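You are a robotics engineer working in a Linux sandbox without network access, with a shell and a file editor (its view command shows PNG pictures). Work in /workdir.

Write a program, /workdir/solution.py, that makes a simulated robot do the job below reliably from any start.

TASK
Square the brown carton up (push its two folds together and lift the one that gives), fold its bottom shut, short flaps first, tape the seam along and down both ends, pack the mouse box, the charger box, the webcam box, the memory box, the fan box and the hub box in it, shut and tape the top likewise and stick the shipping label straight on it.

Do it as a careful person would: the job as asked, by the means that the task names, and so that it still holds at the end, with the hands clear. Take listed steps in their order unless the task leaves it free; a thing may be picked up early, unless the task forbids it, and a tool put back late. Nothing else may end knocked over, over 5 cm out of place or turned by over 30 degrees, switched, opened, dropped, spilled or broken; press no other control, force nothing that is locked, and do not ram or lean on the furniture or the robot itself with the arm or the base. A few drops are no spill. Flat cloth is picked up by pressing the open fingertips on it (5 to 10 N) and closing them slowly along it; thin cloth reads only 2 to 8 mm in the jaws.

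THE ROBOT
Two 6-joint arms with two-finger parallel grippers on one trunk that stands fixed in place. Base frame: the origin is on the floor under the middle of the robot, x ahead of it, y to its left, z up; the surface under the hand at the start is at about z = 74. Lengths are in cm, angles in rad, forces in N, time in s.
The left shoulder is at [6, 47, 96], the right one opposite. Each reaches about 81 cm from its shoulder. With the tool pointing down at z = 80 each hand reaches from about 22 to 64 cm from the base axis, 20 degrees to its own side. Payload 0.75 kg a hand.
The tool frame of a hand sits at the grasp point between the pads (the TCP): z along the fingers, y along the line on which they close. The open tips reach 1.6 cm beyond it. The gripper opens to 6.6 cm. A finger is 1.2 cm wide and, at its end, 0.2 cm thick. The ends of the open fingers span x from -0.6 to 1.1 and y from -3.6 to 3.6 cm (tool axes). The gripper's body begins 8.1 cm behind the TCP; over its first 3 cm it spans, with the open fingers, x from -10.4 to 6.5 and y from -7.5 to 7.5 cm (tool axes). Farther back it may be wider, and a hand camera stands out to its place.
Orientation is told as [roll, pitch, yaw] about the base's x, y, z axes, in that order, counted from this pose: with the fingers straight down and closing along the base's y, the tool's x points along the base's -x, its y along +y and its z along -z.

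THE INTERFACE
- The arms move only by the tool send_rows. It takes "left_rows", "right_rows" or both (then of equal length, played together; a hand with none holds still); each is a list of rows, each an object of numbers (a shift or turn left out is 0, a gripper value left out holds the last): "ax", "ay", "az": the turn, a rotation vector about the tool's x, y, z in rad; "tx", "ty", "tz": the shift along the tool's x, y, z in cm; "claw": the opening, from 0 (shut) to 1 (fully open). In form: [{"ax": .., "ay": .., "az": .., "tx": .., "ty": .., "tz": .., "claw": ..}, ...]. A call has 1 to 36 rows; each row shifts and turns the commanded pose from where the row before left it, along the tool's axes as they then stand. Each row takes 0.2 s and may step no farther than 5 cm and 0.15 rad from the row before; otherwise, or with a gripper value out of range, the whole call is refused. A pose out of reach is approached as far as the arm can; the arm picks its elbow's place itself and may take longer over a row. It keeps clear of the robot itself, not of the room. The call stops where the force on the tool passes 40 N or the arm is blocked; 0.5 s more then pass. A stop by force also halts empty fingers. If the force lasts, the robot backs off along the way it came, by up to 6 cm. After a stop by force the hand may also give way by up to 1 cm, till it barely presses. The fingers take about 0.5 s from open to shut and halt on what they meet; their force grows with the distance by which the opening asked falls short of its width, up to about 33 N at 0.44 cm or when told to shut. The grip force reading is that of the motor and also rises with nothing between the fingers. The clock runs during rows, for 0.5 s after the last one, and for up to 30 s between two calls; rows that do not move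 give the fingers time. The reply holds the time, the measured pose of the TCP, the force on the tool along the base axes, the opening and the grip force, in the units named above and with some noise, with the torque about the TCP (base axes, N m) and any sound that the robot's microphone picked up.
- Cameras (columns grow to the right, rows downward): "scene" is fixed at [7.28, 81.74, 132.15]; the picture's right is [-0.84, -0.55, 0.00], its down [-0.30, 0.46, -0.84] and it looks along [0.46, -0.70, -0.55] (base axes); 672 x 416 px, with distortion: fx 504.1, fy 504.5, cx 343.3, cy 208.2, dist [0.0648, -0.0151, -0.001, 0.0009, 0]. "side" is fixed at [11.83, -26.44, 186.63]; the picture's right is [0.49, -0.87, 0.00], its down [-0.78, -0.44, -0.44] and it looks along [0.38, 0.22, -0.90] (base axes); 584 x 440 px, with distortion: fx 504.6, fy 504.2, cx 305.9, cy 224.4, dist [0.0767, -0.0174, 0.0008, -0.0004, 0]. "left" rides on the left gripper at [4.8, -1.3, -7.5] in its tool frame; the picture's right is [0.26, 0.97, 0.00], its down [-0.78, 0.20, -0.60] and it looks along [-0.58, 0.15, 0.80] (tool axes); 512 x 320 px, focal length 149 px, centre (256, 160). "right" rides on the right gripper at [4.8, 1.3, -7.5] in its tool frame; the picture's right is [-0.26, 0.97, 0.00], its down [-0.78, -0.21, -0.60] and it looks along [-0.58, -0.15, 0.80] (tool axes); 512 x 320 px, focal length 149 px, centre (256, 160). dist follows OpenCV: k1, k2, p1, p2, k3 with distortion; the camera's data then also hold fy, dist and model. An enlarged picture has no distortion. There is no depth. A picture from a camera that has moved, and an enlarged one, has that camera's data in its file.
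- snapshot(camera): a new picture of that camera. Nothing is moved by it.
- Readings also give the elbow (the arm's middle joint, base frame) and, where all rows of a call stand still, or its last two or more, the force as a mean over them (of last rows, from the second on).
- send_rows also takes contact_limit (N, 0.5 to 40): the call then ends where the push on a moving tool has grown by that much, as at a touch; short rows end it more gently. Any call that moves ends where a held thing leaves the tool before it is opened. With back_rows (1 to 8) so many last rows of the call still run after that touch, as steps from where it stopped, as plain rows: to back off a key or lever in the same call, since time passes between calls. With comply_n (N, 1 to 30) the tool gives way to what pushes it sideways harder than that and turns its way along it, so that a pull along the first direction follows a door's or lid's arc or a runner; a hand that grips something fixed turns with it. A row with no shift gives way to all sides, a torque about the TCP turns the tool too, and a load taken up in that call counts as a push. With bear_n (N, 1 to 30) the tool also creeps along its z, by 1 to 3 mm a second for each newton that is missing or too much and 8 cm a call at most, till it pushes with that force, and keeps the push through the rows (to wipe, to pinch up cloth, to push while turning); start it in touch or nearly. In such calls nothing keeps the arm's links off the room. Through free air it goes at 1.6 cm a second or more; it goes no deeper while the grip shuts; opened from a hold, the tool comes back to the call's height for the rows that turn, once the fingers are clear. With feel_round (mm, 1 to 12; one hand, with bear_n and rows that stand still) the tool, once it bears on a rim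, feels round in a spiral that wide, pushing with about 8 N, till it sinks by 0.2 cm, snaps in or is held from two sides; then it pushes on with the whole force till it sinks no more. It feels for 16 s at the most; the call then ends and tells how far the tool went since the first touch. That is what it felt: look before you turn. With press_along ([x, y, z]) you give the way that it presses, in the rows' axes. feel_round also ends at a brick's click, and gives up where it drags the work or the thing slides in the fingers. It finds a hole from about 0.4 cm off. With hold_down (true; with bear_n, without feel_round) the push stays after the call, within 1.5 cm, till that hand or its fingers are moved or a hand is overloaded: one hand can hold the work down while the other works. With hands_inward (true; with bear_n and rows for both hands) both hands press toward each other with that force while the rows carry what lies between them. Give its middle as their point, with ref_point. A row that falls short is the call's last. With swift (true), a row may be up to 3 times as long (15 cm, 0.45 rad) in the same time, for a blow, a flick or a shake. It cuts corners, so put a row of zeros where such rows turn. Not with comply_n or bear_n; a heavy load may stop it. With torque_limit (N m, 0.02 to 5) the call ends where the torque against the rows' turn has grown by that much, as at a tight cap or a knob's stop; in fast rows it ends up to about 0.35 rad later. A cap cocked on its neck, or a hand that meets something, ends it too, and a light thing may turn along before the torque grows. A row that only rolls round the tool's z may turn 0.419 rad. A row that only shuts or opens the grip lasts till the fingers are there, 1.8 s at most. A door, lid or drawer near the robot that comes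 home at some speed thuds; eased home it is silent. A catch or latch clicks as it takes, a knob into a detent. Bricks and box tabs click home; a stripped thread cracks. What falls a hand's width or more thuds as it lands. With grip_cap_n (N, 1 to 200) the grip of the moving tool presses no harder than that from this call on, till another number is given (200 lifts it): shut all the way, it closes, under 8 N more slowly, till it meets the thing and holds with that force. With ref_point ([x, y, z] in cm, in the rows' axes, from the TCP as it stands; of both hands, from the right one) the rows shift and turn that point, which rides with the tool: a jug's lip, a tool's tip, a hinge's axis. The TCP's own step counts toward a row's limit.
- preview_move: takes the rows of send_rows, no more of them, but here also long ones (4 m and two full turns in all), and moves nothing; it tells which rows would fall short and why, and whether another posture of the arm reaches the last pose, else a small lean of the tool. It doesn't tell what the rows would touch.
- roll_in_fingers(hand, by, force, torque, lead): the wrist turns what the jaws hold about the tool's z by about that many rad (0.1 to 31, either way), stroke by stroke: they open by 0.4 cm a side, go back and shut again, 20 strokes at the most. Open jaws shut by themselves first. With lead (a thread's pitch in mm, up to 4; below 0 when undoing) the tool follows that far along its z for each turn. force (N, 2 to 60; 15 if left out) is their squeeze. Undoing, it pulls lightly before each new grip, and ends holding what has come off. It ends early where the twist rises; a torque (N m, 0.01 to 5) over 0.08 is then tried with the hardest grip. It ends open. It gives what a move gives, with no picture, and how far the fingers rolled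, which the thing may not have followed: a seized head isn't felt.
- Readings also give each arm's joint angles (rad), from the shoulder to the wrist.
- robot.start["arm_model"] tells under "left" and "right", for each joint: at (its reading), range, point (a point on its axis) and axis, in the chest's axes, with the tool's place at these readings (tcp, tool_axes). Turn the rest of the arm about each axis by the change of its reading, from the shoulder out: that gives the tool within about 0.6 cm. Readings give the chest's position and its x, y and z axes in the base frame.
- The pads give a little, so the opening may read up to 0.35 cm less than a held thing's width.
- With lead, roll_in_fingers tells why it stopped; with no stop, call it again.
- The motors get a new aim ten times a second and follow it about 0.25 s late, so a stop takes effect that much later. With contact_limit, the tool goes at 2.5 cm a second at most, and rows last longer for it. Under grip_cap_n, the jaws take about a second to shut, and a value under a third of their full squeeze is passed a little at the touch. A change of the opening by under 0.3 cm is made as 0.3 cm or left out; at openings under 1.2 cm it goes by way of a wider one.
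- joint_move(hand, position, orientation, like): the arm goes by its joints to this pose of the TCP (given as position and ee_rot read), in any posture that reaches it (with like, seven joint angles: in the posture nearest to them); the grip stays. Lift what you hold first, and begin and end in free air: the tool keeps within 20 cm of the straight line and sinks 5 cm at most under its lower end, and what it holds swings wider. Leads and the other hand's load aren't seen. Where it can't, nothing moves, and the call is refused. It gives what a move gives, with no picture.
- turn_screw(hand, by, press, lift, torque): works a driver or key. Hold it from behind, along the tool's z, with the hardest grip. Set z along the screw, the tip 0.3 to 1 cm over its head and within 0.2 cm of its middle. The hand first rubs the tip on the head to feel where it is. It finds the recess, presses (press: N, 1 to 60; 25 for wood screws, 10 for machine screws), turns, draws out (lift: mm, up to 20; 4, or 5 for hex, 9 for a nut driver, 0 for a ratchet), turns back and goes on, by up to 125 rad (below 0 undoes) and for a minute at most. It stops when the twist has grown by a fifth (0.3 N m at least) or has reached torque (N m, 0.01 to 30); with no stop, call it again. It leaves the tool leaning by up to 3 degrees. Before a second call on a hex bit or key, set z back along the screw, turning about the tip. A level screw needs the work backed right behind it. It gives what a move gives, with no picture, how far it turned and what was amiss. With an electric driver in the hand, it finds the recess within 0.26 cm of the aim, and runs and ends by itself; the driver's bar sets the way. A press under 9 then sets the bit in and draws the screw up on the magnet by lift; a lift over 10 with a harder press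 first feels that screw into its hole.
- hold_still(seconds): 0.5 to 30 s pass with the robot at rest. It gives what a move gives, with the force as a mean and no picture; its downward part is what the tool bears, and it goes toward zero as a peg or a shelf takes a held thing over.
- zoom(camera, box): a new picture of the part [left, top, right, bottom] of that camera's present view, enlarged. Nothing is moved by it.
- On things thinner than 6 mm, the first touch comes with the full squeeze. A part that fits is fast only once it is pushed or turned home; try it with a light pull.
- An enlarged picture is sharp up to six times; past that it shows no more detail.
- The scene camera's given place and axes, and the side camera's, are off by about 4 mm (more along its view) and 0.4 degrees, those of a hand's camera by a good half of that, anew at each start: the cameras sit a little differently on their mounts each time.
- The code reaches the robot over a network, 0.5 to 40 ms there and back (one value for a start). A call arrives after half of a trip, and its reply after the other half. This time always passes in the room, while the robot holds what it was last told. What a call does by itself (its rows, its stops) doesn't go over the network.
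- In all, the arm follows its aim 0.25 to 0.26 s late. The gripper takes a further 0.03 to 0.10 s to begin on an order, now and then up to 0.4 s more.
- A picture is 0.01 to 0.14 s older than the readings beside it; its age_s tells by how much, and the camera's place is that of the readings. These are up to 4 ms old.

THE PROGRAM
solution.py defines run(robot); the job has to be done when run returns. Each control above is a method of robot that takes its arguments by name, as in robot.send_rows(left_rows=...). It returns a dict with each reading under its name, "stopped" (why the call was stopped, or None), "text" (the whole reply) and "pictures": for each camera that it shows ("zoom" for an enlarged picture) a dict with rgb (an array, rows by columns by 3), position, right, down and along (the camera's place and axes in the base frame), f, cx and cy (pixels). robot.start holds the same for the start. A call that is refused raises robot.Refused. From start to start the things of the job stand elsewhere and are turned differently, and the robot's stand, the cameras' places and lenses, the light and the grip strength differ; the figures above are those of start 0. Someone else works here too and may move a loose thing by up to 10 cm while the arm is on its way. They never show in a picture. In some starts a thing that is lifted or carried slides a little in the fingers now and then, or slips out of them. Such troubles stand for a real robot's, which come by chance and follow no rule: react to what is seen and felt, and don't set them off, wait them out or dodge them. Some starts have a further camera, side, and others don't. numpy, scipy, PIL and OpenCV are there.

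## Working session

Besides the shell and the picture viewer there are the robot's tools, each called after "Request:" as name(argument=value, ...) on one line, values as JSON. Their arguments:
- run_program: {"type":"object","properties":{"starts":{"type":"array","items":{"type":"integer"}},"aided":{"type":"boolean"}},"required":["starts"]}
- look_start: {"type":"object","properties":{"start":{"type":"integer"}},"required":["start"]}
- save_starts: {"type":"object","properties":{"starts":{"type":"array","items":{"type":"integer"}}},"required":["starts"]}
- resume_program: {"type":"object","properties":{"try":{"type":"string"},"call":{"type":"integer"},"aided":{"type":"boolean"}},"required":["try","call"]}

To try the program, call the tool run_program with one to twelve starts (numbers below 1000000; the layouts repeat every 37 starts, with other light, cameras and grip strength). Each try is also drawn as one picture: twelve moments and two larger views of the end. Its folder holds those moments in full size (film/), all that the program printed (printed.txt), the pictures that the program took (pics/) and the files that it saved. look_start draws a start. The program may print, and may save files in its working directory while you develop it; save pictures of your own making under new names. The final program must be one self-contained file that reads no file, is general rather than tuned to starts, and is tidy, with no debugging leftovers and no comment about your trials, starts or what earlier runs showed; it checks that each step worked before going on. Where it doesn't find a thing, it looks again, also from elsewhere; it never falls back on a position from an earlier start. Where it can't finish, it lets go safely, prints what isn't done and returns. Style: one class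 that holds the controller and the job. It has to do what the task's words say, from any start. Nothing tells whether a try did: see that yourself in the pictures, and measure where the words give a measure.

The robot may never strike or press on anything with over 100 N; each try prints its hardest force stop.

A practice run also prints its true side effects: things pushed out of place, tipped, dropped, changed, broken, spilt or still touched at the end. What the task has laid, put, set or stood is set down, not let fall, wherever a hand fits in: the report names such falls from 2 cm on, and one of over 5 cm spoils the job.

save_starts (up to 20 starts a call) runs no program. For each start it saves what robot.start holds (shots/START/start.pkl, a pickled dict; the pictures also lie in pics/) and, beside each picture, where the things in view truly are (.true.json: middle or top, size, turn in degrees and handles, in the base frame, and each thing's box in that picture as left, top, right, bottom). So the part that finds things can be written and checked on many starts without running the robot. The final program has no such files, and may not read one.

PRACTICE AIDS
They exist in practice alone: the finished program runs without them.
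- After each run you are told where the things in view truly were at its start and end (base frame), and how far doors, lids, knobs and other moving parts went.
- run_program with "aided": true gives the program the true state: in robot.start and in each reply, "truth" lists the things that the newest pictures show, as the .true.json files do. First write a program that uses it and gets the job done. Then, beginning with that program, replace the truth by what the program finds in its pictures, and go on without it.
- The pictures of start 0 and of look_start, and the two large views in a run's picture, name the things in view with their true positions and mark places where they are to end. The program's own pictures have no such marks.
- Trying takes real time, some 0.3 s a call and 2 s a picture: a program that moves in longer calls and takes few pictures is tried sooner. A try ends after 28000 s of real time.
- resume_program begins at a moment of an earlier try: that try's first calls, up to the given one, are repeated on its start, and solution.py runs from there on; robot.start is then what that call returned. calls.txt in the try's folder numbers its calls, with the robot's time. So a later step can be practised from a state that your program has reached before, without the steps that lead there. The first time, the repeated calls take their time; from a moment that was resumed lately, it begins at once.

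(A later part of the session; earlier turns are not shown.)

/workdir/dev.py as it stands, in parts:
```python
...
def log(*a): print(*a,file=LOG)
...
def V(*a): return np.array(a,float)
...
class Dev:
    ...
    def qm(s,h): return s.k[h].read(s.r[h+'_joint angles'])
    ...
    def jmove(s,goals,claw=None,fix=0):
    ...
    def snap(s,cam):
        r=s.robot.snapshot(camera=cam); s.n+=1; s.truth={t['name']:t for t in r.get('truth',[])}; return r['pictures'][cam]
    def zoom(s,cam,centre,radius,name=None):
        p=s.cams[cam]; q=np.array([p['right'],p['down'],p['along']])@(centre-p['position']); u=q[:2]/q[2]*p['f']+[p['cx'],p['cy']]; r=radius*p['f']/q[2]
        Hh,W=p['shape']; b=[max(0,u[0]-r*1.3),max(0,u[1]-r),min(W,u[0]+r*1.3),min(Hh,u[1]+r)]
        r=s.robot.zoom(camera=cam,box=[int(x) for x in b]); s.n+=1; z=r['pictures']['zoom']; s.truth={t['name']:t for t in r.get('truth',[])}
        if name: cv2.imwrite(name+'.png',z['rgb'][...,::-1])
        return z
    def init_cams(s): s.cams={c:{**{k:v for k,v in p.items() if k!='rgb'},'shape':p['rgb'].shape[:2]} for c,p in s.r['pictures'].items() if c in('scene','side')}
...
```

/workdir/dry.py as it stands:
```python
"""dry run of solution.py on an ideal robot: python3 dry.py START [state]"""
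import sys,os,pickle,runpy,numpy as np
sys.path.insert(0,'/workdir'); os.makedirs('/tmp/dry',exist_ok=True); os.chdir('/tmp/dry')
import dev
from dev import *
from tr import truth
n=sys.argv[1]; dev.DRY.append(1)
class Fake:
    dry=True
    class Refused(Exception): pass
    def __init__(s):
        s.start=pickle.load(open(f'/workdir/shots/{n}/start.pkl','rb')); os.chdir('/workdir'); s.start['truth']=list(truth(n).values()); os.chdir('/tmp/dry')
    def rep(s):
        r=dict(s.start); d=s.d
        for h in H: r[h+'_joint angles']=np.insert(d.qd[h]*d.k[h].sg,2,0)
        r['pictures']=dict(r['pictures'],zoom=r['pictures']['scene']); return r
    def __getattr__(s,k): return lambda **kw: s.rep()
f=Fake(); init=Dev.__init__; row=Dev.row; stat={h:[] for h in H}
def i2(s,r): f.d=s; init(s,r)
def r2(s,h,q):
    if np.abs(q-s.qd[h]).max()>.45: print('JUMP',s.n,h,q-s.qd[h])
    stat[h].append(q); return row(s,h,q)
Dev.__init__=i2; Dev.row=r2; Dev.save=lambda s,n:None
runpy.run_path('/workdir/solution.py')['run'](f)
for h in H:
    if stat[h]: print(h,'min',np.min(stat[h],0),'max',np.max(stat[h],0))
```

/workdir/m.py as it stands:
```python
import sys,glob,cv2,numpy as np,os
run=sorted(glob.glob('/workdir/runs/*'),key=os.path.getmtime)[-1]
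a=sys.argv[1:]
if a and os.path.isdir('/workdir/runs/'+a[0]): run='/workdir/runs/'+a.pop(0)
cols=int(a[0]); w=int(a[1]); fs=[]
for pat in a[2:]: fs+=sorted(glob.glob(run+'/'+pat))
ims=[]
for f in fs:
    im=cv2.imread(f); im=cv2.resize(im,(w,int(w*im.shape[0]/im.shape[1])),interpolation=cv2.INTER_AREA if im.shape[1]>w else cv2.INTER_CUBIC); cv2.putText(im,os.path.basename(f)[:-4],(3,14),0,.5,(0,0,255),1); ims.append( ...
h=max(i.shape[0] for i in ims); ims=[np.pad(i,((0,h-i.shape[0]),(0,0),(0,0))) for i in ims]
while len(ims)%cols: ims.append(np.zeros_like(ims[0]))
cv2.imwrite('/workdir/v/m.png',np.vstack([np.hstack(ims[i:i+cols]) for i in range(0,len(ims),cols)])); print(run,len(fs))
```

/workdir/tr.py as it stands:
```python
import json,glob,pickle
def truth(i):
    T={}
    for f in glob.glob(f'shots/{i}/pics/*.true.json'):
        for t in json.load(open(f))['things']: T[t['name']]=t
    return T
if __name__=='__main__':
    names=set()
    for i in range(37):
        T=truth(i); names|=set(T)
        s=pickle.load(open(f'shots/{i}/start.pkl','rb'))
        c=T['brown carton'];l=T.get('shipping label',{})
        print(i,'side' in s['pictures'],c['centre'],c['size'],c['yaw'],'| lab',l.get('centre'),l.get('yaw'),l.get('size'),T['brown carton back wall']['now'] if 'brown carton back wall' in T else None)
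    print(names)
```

```bash
cd /workdir; cat > solution.py <<'E'
import sys; sys.path.insert(0,'/workdir')
from dev import *
CAL=np.array([[-0.18,0.11,2.12,1.65,1.09,1.41],[1.04,0.9,0.57,-0.32,2.02,0.35],[0.92,-0.7,2.8,-1.78,0.63,-0.44],[1.11,0.8,0.62,-0.9,1.55,-2.23],[0.08,0.31,1.61,0.48,1.46,-1.15],[1.38,0.47,1.72,1.66,-1.16,1.22]])
PARK=V(-.3,-.4,1.95,0,1.6,0); MIR={Rt:np.ones(6),L:V(-1,1,1,-1,1,-1)}
def run(robot):
    d=Dev(robot); d.init_cams(); out=[]
    d.jmove({h:PARK*MIR[h] for h in H})
    for c in d.cams: out.append((c,None,d.snap(c)))
    out.append(('side',None,d.zoom('side',V(50,5,76),32)))
    truth=d.truth
    for h in H:
        for q in CAL:
            d.jmove({h:q*MIR[h]})
            z=robot.zoom(camera=h,box=[76,0,436,225])['pictures']['zoom']; out.append((h,d.qm(h),z)); cv2.imwrite(f'c{len(out):02d}.png',z['rgb'][...,::-1])
        d.jmove({h:PARK*MIR[h]})
    pickle.dump((out,robot.start['truth']),open('cal.pkl','wb')); log({k:v for k,v in z.items() if k!='rgb'})
E
python dry.py 4 | tail -3
```

```text
left min [-1.38 -0.7   0.57 -1.66 -1.16 -1.41] max [0.3  0.9  2.8  1.78 2.02 2.23]
right min [-0.3  -0.7   0.57 -1.78 -1.16 -2.23] max [1.38 0.9  2.8  1.66 2.02 1.41]
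```

Request:
run_program(starts=[4,11], aided=true)

```text
start 4: the program ran to its end; ended at 82 s after 30 calls; force stops 0; side effects: none; picture: runs/032_start4/film.png
truly, at the start (base frame, cm): brown carton middle [44.5, 1.3, 74.2], turned -91.0 degrees; mouse box middle [33.2, 18.3, 75.9], turned -71.0 degrees; brown carton inside top [40.0, 1.3, 82.3], turned -91.0 degrees; charger box middle [42.4, 34.0, 75.7], turned -69.0 degrees; webcam box middle [63.4, 16.1, 76.3], turned -46.0 degrees; memory box middle [45.3, 21.3, 75.0], turned 156.0 degrees; fan box middle [65.4, -11.1, 75.2], turned 79.0 degrees; hub box middle [55.2, 27.7, 75.2], turned -3.0 degrees; shipping label middle [64.2, -56.7, 81.5], turned -97.0 degrees; brown carton back bottom flap middle [35.2, -14.6, 75.1], turned to 0.0 degrees (shut 90.0, open 0.0); brown carton back wall middle [44.3, -14.7, 75.1], turned to 178.0 degrees (shut 90.0, open 0.0); brown carton front bottom flap middle [35.3, 1.4, 74.2], turned to 0.0 degrees (shut 90.0, open 0.0); brown carton left bottom flap middle [35.8, 4.4, 74.8], turned to 0.0 degrees (shut 90.0, open 0.0); brown carton left wall middle [44.5, 4.3, 74.8], turned to 2.0 degrees (shut 90.0, open 0.0); brown carton back top flap middle [53.4, -14.8, 75.1], turned to 0.0 degrees (shut 90.0, open 0.0); brown carton left top flap middle [53.3, 4.2, 74.8], turned to 0.0 degrees (shut 90.0, open 0.0)
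truly, at the end (base frame, cm): brown carton middle [44.5, 1.3, 74.2], turned -91.0 degrees; mouse box middle [33.2, 18.3, 75.9], turned -71.0 degrees; brown carton inside top [40.0, 1.3, 82.3], turned -91.0 degrees; charger box middle [42.4, 34.0, 75.7], turned -69.0 degrees; webcam box middle [63.4, 16.1, 76.3], turned -46.0 degrees; memory box middle [45.3, 21.3, 75.0], turned 156.0 degrees; fan box middle [65.4, -11.1, 75.2], turned 79.0 degrees; hub box middle [55.2, 27.7, 75.2], turned -3.0 degrees; shipping label middle [64.2, -56.7, 81.5], turned -97.0 degrees; red tape gun middle [42.6, -42.5, 76.9], turned -3.0 degrees
truly, parts that move: brown carton back bottom flap turns from 90 (shut) to 0 (open) degrees: 0 at the start, 0 to 0 on the way, 0 at the end; brown carton back wall turns from 90 (shut) to 0 (open) degrees: 178 at the start, 178 to 178 on the way, 178 at the end; brown carton front bottom flap turns from 90 (shut) to 0 (open) degrees: 0 at the start, 0 to 0 on the way, 0 at the end; brown carton left bottom flap turns from 90 (shut) to 0 (open) degrees: 0 at the start, 0 to 0 on the way, 0 at the end; brown carton left wall turns from 90 (shut) to 0 (open) degrees: 2 at the start, 2 to 2 on the way, 2 at the end; brown carton back top flap turns from 90 (shut) to 0 (open) degrees: 0 at the start, 0 to 0 on the way, 0 at the end; brown carton left top flap turns from 90 (shut) to 0 (open) degrees: 0 at the start, 0 to 0 on the way, 0 at the end; brown carton front top flap turns from 90 (shut) to 0 (open) degrees: 0 at the start, 0 to 0 on the way, 0 at the end

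start 11: the program ran to its end; ended at 82 s after 30 calls; force stops 0; side effects: none; picture: runs/032_start11/film.png
truly, at the start (base frame, cm): brown carton middle [43.0, 13.0, 74.2], turned -90.0 degrees; mouse box middle [31.7, 37.5, 75.9], turned -166.0 degrees; brown carton inside top [38.5, 13.0, 82.3], turned -90.0 degrees; charger box middle [34.0, 50.0, 75.7], turned -77.0 degrees; webcam box middle [46.8, 29.4, 76.3], turned -106.0 degrees; memory box middle [62.6, 34.1, 75.0], turned -77.0 degrees; fan box middle [65.3, 11.9, 75.2], turned 164.0 degrees; hub box middle [56.7, 46.6, 75.2], turned -32.0 degrees; shipping label middle [53.5, -37.5, 81.5], turned -90.0 degrees; brown carton back bottom flap middle [33.9, -3.0, 75.1], turned to 0.0 degrees (shut 90.0, open 0.0); brown carton back wall middle [43.0, -3.0, 75.1], turned to 178.0 degrees (shut 90.0, open 0.0); brown carton back top flap middle [52.1, -3.0, 75.1], turned to 0.0 degrees (shut 90.0, open 0.0); brown carton front bottom flap middle [33.9, 13.0, 74.2], turned to 0.0 degrees (shut 90.0, open 0.0); brown carton left bottom flap middle [34.3, 16.0, 74.8], turned to 0.0 degrees (shut 90.0, open 0.0); brown carton left wall middle [43.0, 16.0, 74.8], turned to 2.0 degrees (shut 90.0, open 0.0); red tape gun middle [44.9, -22.5, 76.9], turned 0.0 degrees
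truly, at the end (base frame, cm): brown carton middle [43.0, 13.0, 74.2], turned -90.0 degrees; mouse box middle [31.7, 37.5, 75.9], turned -166.0 degrees; brown carton inside top [38.5, 13.0, 82.3], turned -90.0 degrees; charger box middle [34.0, 50.0, 75.7], turned -77.0 degrees; webcam box middle [46.8, 29.4, 76.3], turned -106.0 degrees; memory box middle [62.6, 34.1, 75.0], turned -77.0 degrees; fan box middle [65.3, 11.9, 75.2], turned 164.0 degrees; hub box middle [56.7, 46.6, 75.2], turned -32.0 degrees; shipping label middle [53.5, -37.5, 81.5], turned -90.0 degrees; label feeder middle [56.1, -37.5, 77.7], turned -90.0 degrees
truly, parts that move: brown carton back bottom flap turns from 90 (shut) to 0 (open) degrees: 0 at the start, 0 to 0 on the way, 0 at the end; brown carton back wall turns from 90 (shut) to 0 (open) degrees: 178 at the start, 178 to 178 on the way, 178 at the end; brown carton back top flap turns from 90 (shut) to 0 (open) degrees: 0 at the start, 0 to 0 on the way, 0 at the end; brown carton front bottom flap turns from 90 (shut) to 0 (open) degrees: 0 at the start, 0 to 0 on the way, 0 at the end; brown carton left bottom flap turns from 90 (shut) to 0 (open) degrees: 0 at the start, 0 to 0 on the way, 0 at the end; brown carton left wall turns from 90 (shut) to 0 (open) degrees: 2 at the start, 2 to 2 on the way, 2 at the end; brown carton left top flap turns from 90 (shut) to 0 (open) degrees: 0 at the start, 0 to 0 on the way, 0 at the end; brown carton front top flap turns from 90 (shut) to 0 (open) degrees: 0 at the start, 0 to 0 on the way, 0 at the end
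```

```bash
cd /workdir; ./lg; python m.py 032_start4 4 450 'c??.png'
```

```text
{'position': array([ 26.82,  -0.21, 102.64]), 'right': array([ 0.26, -0.77,  0.58]), 'down': array([-0.7 , -0.56, -0.43]), 'along': array([ 0.66, -0.3 , -0.69]), 'f': 211.7, 'cx': 256.0, 'cy': 227.6, 'age_s': 0.102}
/workdir/runs/032_start4 12
```

View /workdir/v/m.png

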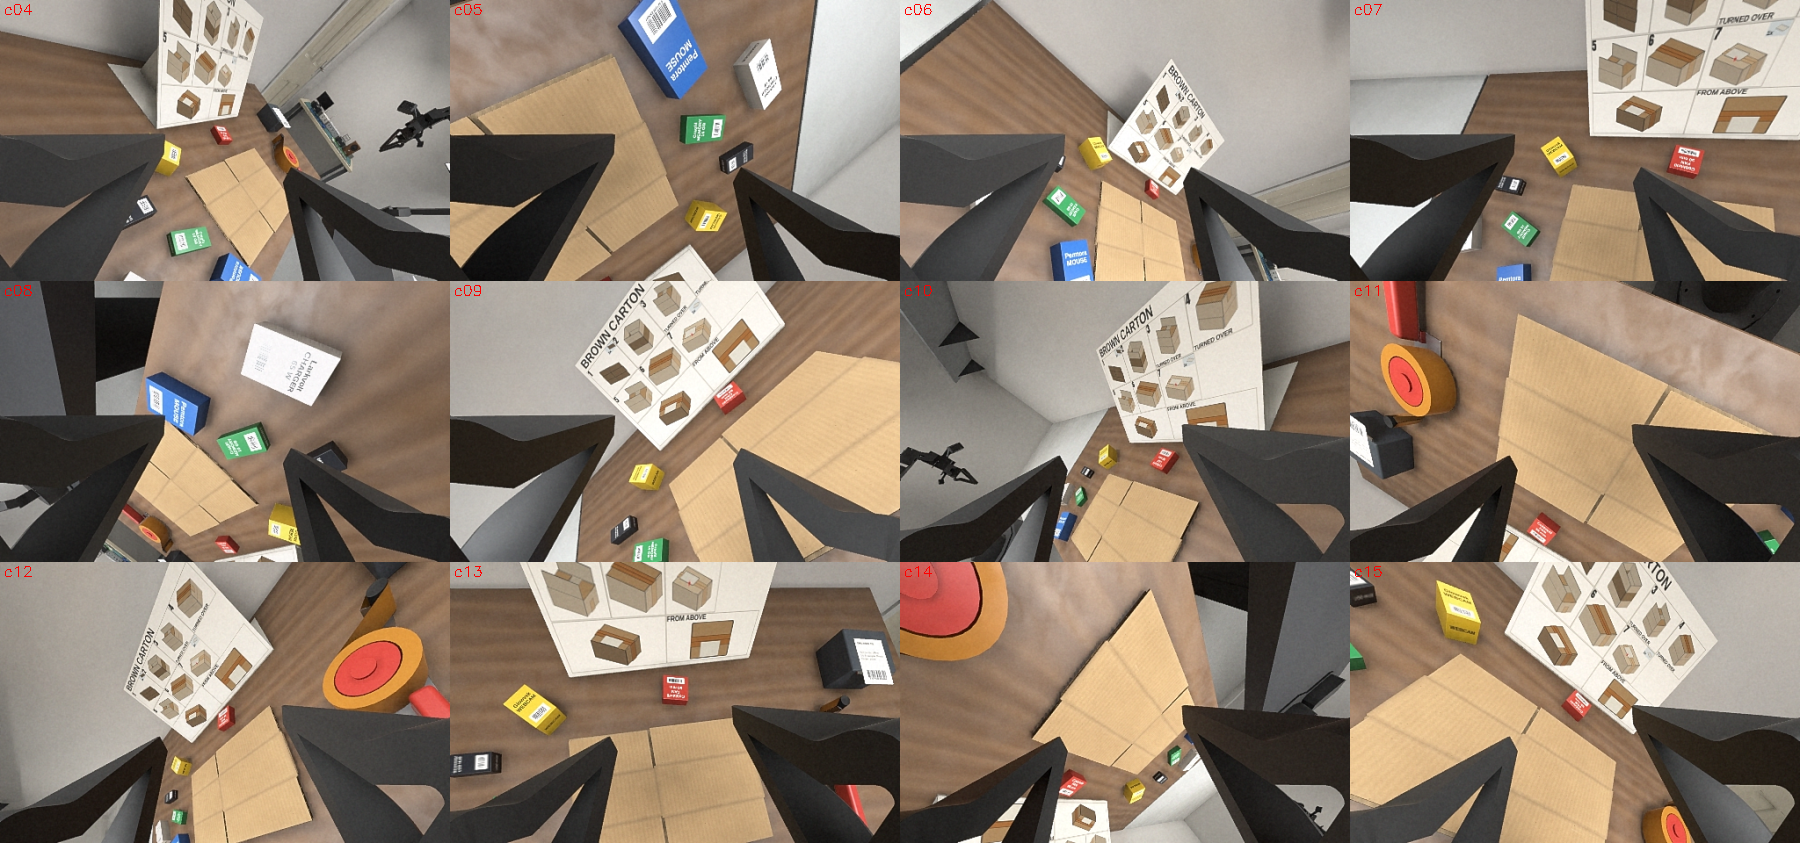

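```bash
cd /workdir; ls; wc -l *.py
```

```text
__pycache__
an1.py
an1b.py
an2.py
an3.py
an4.py
camerr.py
design.py
dev.py
dry.py
gg.py
kin.py
lg
lib0.py
m.py
mont.py
ortho.py
pics
runs
shots
solution.py
st
start0
tr.py
tr2.py
v
   27 an1.py
    8 an1b.py
   27 an2.py
   21 an3.py
   10 an4.py
   28 camerr.py
   38 design.py
  132 dev.py
   26 dry.py
    9 gg.py
   49 kin.py
    9 lib0.py
   12 m.py
   12 mont.py
   20 ortho.py
   16 solution.py
   14 tr.py
   13 tr2.py
  471 total
```

```bash
cd /workdir; cat kin.py; cat dev.py; cat solution.py
```

```text
import numpy as np
from scipy.spatial.transform import Rotation as Rot
def rv(R): return Rot.from_matrix(R).as_rotvec()
def ex(v): return Rot.from_rotvec(np.array(v,float)).as_matrix()
def Rx(a): c,s=np.cos(a),np.sin(a); return np.array([[1,0,0],[0,c,-s],[0,s,c]])
def Ry(a): c,s=np.cos(a),np.sin(a); return np.array([[c,0,s],[0,1,0],[-s,0,c]])
def Rz(a): c,s=np.cos(a),np.sin(a); return np.array([[c,-s,0],[s,c,0],[0,0,1]])
def unit(v): v=np.array(v,float); return v/np.linalg.norm(v)
R0=np.diag([-1.,1.,-1.])
def wrap(a): return (a+np.pi)%(2*np.pi)-np.pi
class Kin:
    """q = yaw, shoulder, elbow, forearm roll, wrist pitch, wrist roll; mirror-free signs (as the right arm)."""
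    def __init__(s,side,model=None):
        s.sg=np.array([-1,1,1,-1,1,-1.]) if side=='left' else np.ones(6)
        s.S=np.array([6,47. if side=='left' else -47.,96]); s.a=np.hypot(30,5.955); s.off=np.arctan2(5.955,30); s.b=30.; s.c=19.97
        s.lo=np.array([-3.054,-1.815,.035,-3.054,-1.8326,-3.054]); s.hi=np.array([3.054,1.2217,3.1067,3.054,2.199,3.054])
    def read(s,q7): return np.delete(np.array(q7,float),2)*s.sg
    def frames(s,q):
        A=Rz(q[0]); E=s.S+A@Ry(q[1]+s.off)@[0,0,s.a]
        F=A@Ry(q[1]+q[2]-np.pi/2); W=E+F[:,0]*s.b
        G=F@Rx(q[3]); T=G@Ry(q[4])@Rx(q[5])
        P=W+T[:,0]*s.c
        R=T@np.array([[0,0,1],[0,1,0],[-1,0,0.]])
        ax=np.array([[0,0,1.],A[:,1],A[:,1],F[:,0],G[:,1],T[:,0]]); pt=np.array([s.S,s.S,E,W,W,W])
        return P,R,ax,pt
    def fk(s,q): return s.frames(q)[:2]
    def jac(s,q):
        P,R,ax,pt=s.frames(q); return np.vstack([np.cross(ax,P-pt).T,ax.T])
    def ik(s,p,R,ref=None):
        w=p-R[:,2]*s.c-s.S; r=np.hypot(w[0],w[1]); d=np.linalg.norm(w)
        if d>s.a+s.b-.15 or d<5: return None
        q=np.zeros(6); q[0]=np.arctan2(w[1],w[0])
        t=np.arctan2(r,w[2]); al=np.arccos((s.a**2+d*d-s.b**2)/(2*s.a*d)); be=np.arccos((s.b**2+d*d-s.a**2)/(2*s.b*d))
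        q[1]=t-al-s.off; q[2]=t+be-q[1]
        T=(Rz(q[0])@Ry(q[1]+q[2]-np.pi/2)).T@R@np.array([[0,0,1],[0,1,0],[-1,0,0.]]).T
        b=np.arccos(np.clip(T[0,0],-1,1)); a=np.arctan2(T[1,0],-T[2,0]); c=np.arctan2(T[0,1],T[0,2])
        o=[np.r_[q[:3],a,b,c],np.r_[q[:3],wrap(a+np.pi),-b,wrap(c+np.pi)]]
        if ref is None: return o[0]
        for k in o: k[[3,5]]=ref[[3,5]]+wrap(k[[3,5]]-ref[[3,5]])
        return min(o,key=lambda k:np.abs(k-ref).sum())
    def ok(s,q,m=.03): return q is not None and (q>s.lo+m).all() and (q<s.hi-m).all()
if __name__=='__main__':
    import pickle
    np.set_printoptions(precision=3,suppress=True,linewidth=170)
    for i in [0,1,5,19,1000]:
        st=pickle.load(open(f'shots/{i}/start.pkl','rb'))
        for h in('left','right'):
            k=Kin(h); m=st['arm_model'][h]; q=k.read(m['at']); p,R=k.fk(q)
            print(i,h,p-[0,0,96]-m['tcp'],np.degrees(rv(R@np.array(m['tool_axes']))),k.ik(p,R)-q,m['point'][1],(k.frames(q)[2]*k.sg[:,None]*np.delete(m['axis'],2,0)).sum(1))
import numpy as np, cv2, time, pickle
from kin import *
np.set_printoptions(precision=2,suppress=True,linewidth=170)
LOG=open('log.txt','w',buffering=1)
def log(*a): print(*a,file=LOG)
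H=('left','right'); L,Rt=H
UP=np.array([0,0,1.])
def V(*a): return np.array(a,float)
def meas(r,h): return np.array(r[h+'_position'],float), Rot.from_euler('xyz',r[h+'_ee_rot']).as_matrix()@R0
def tool(z,y):
    z=unit(z); y=unit(np.array(y,float)-np.dot(y,z)*z); return np.column_stack([np.cross(y,z),y,z])
def toolx(z,x):
    z=unit(z); x=unit(np.array(x,float)-np.dot(x,z)*z); return np.column_stack([x,np.cross(z,x),z])
PLAY=np.radians([.12,.8,.6,.1,.25,.1])
class Dev:
    def __init__(s,robot):
        s.robot=robot; s.r=robot.start; s.k={h:Kin(h) for h in H}; s.n=0
        s.qd={};s.lead={};s.bias={};s.cmd={}
        for h in H: s.sync(h,True)
        s.claw={h:s.r[h+'_width']/6.6 for h in H}
    def qm(s,h): return s.k[h].read(s.r[h+'_joint angles'])
    def at(s,h): return s.k[h].fk(s.qm(h))
    def aim(s,h): return s.k[h].fk(s.qd[h])
    def sync(s,h,first=False):
        s.qd[h]=s.qm(h); s.bias[h]=np.zeros(6)
        if first: s.lead[h]=np.zeros(6)
        s.cmd[h]=s.k[h].fk(s.qd[h]+s.lead[h])
    def save(s,name): pickle.dump({k:v for k,v in s.__dict__.items() if k not in('robot','r')},open(f'/workdir/st/{name}.pkl','wb')); log('SAVED',name,'call',s.n)
    def load(s,name): s.__dict__.update(pickle.load(open(f'/workdir/st/{name}.pkl','rb')))
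    def row(s,h,q):
        s.lead[h]=np.clip(s.lead[h]+3*(q-s.qd[h]),-PLAY,PLAY); s.qd[h]=q
        p,R=s.cmd[h]; p1,R1=s.k[h].fk(q+s.lead[h]+s.bias[h])
        t=R.T@(p1-p); a=rv(R.T@R1)
        f=min(1,4.95/max(np.linalg.norm(t),1e-9),.148/max(np.linalg.norm(a),1e-9)); t=t*f; a=a*f
        s.cmd[h]=(p+R@t,R@ex(a))
        return dict(zip(('tx','ty','tz','ax','ay','az'),map(float,np.r_[t,a])))
    def play(s,Q,claw=None,**kw):
        n=len(next(iter(Q.values())))
        for i in range(0,n,36):
            rows={h:[s.row(h,q) for q in Q[h][i:i+36]] for h in Q}
            for h,c in (claw or {}).items(): rows[h][0]['claw']=c; s.claw[h]=c
            claw=None
            s.r=s.robot.send_rows(**{h+'_rows':w for h,w in rows.items()},**kw); s.n+=1
            if s.r['stopped']:
                log('STOP',s.n,s.r['stopped'])
                for h in Q: s.sync(h)
                return False
        return True
    def move(s,goals,speed=15,claw=None,fix=0,**kw):
        goals={h:(g if isinstance(g,list) else [g]) for h,g in goals.items()}
        Q={h:[] for h in goals}; last={h:s.aim(h) for h in goals}; ref={h:s.qd[h] for h in goals}
        for i in range(len(next(iter(goals.values())))):
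            D={h:(goals[h][i][0]-last[h][0],rv(goals[h][i][1]@last[h][1].T)) for h in goals}
            n=max(1,int(np.ceil(max(max(np.linalg.norm(d)/(.2*speed),np.linalg.norm(a)/min(.12,.012*speed)) for d,a in D.values()))))
            for h,(d,a) in D.items():
                for j in range(1,n+1):
                    p,R=last[h][0]+d*j/n,ex(a*j/n)@last[h][1]
                    q=s.k[h].ik(p,R,ref[h])
                    if not s.k[h].ok(q): raise RuntimeError(f'unreachable {h} {p} {R[:,2]} {q}')
                    ref[h]=q; Q[h].append(q)
                last[h]=goals[h][i]
        ok=s.play(Q,claw,**kw)
        if ok and fix: s.fix(list(goals),fix)
        return ok
    def jmove(s,goals,claw=None,fix=0):
        G={}
        for h,g in goals.items():
            G[h]=g if isinstance(g,np.ndarray) else s.k[h].ik(*g)
            if not s.k[h].ok(G[h]): raise RuntimeError(f'unreachable {h} {g} {G[h]}')
        n=2
        while True:
            Q={h:[s.qd[h]+(G[h]-s.qd[h])*i/n for i in range(n+1)] for h in G}
            P=[[s.k[h].fk(q) for q in Q[h]] for h in G]
            if all(np.linalg.norm(a[0]-b[0])<4.2 and np.linalg.norm(rv(a[1].T@b[1]))<.125 for p in P for a,b in zip(p,p[1:])): break
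            n+=2
        ok=s.play({h:Q[h][1:] for h in Q},claw)
        if ok and fix: s.fix(list(goals),fix)
    def fix(s,hands,tol=.2):
        for it in range(4):
            todo=[h for h in hands if np.linalg.norm(s.at(h)[0]-s.aim(h)[0])>tol or np.linalg.norm(rv(s.at(h)[1].T@s.aim(h)[1]))>.015]
            if not todo: break
            for h in todo:
                e=s.qd[h]-s.qm(h); s.bias[h]+=e*.9
                s.lead[h]=np.clip(s.lead[h]+2.5*np.sign(e)*np.maximum(np.abs(e)-.001,0),-PLAY,PLAY)
            s.play({h:[s.qd[h]]*2 for h in todo})
    def grip(s,claw,rows=3,**kw): return s.play({h:[s.qd[h]]*rows for h in claw},claw,**kw)
    def show(s,tag=''):
        log(tag,'n',s.n,'t',s.r.get('t'),' | '.join(f"{h[0]} {s.at(h)[0]} e{s.at(h)[0]-s.aim(h)[0]} F{V(*s.r[h+'_force']).round()} w{s.r[h+'_width']}" for h in H))
    def snap(s,cam):
        r=s.robot.snapshot(camera=cam); s.n+=1; s.truth={t['name']:t for t in r.get('truth',[])}; return r['pictures'][cam]
    def zoom(s,cam,centre,radius,name=None):
        p=s.cams[cam]; q=np.array([p['right'],p['down'],p['along']])@(centre-p['position']); u=q[:2]/q[2]*p['f']+[p['cx'],p['cy']]; r=radius*p['f']/q[2]
        Hh,W=p['shape']; b=[max(0,u[0]-r*1.3),max(0,u[1]-r),min(W,u[0]+r*1.3),min(Hh,u[1]+r)]
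        r=s.robot.zoom(camera=cam,box=[int(x) for x in b]); s.n+=1; z=r['pictures']['zoom']; s.truth={t['name']:t for t in r.get('truth',[])}
        if name: cv2.imwrite(name+'.png',z['rgb'][...,::-1])
        return z
    def init_cams(s): s.cams={c:{**{k:v for k,v in p.items() if k!='rgb'},'shape':p['rgb'].shape[:2]} for c,p in s.r['pictures'].items() if c in('scene','side')}
    def angles(s,tag=''):
        T={t['name']:t for t in s.r.get('truth',[])}
        c=T.get('brown carton',{})
        log(tag,c.get('centre'),c.get('yaw'),c.get('tilt'),{''.join(w[0] if w!='back' else 'k' for w in n.split()[2:]):t['now'] for n,t in T.items() if 'now' in t})
    def brief(s,tag=''):
        T={t['name']:t for t in s.r.get('truth',[])}
        c=T.get('brown carton',{})
        log(tag,'n',s.n,' | '.join(f"{h[0]} e{(s.at(h)[0]-s.aim(h)[0]).round(1)} F{V(*s.r[h+'_force']).round().astype(int)}" for h in H),c.get('centre'),c.get('yaw'),c.get('tilt'),' '.join(''.join(w[0] if w!='back' else 'k' for w in n.split()[2:])+'=%.0f'%t['now'] for n,t in sorted(T.items()) if 'now' in t))
ROLLER=V(14.15,-5.05,0)
def gunR(m,al):
    X=-(np.cos(al)*UP+np.sin(al)*m); Z=np.cross(UP,m); return np.column_stack([X,np.cross(Z,X),Z])
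def gun_true(t,y):
    """centre and axes of the gun from its truth and its rough y axis"""
    c=V(*t['centre']); h=V(*t['handles'][0])-c; y=unit(y-np.dot(y,h)*h/(h@h)); h=unit(h); a=np.arctan2(1.7,9.4)
    X=-h*np.cos(a)-y*np.sin(a); Y=y*np.cos(a)-h*np.sin(a); return c,np.column_stack([X,Y,np.cross(X,Y)])
def lookpose(h,cam,target,up=UP):
    """tool pose that puts the hand camera at cam, looking at target"""
    s=-1 if h=='left' else 1
    A=np.column_stack([unit([-.26*s,.97,0]),unit([-.78,-.21*s,-.6]),unit([-.58,-.15*s,.8])]); U,_,Vt=np.linalg.svd(A); A=U@Vt
    z=unit(target-cam); x=unit(np.cross(z,up)); R=np.column_stack([x,np.cross(z,x),z])@A.T
    return cam-R@V(4.8,1.3*s,-7.5),R
def hzoom(d,h,centre,radius,name=None):
    p,R=d.at(h); s=-1 if h=='left' else 1
    A=np.column_stack([unit([-.26*s,.97,0]),unit([-.78,-.21*s,-.6]),unit([-.58,-.15*s,.8])])
    q=A.T@(R.T@(centre-p)-V(4.8,1.3*s,-7.5)); u=q[:2]/q[2]*149+[256,160]; r=radius*149/q[2]
    r=d.robot.zoom(camera=h,box=[int(x) for x in (max(0,u[0]-r*1.6),max(0,u[1]-r),min(512,u[0]+r*1.6),min(320,u[1]+r))]); d.n+=1
    z=r['pictures']['zoom']; d.truth={t['name']:t for t in r.get('truth',[])}
    if name: cv2.imwrite(name+'.png',z['rgb'][...,::-1])
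    return z
DRY=[]
def carton_true(truth):
    """front wall centre, long axis, tube axis (signs as the truth gives them)"""
    T={t['name'][13:]:t for t in truth if 'carton' in t['name']}
    w=[V(*t['axis']) for n,t in T.items() if n.endswith('wall')]; u=[V(*t['axis']) for n,t in sorted(T.items()) if n.endswith('flap') and n[0] in 'fb']
    return V(*T['']['centre']) if '' in T else V(0,0,0),u[0] if u else V(0,0,0),w[0] if w else V(0,0,0)
import sys; sys.path.insert(0,'/workdir')
from dev import *
CAL=np.array([[-0.18,0.11,2.12,1.65,1.09,1.41],[1.04,0.9,0.57,-0.32,2.02,0.35],[0.92,-0.7,2.8,-1.78,0.63,-0.44],[1.11,0.8,0.62,-0.9,1.55,-2.23],[0.08,0.31,1.61,0.48,1.46,-1.15],[1.38,0.47,1.72,1.66,-1.16,1.22]])
PARK=V(-.3,-.4,1.95,0,1.6,0); MIR={Rt:np.ones(6),L:V(-1,1,1,-1,1,-1)}
def run(robot):
    d=Dev(robot); d.init_cams(); out=[]
    d.jmove({h:PARK*MIR[h] for h in H})
    for c in d.cams: out.append((c,None,d.snap(c)))
    out.append(('side',None,d.zoom('side',V(50,5,76),32)))
    truth=d.truth
    for h in H:
        for q in CAL:
            d.jmove({h:q*MIR[h]})
            z=robot.zoom(camera=h,box=[76,0,436,225])['pictures']['zoom']; out.append((h,d.qm(h),z)); cv2.imwrite(f'c{len(out):02d}.png',z['rgb'][...,::-1])
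        d.jmove({h:PARK*MIR[h]})
    pickle.dump((out,robot.start['truth']),open('cal.pkl','wb')); log({k:v for k,v in z.items() if k!='rgb'})
```

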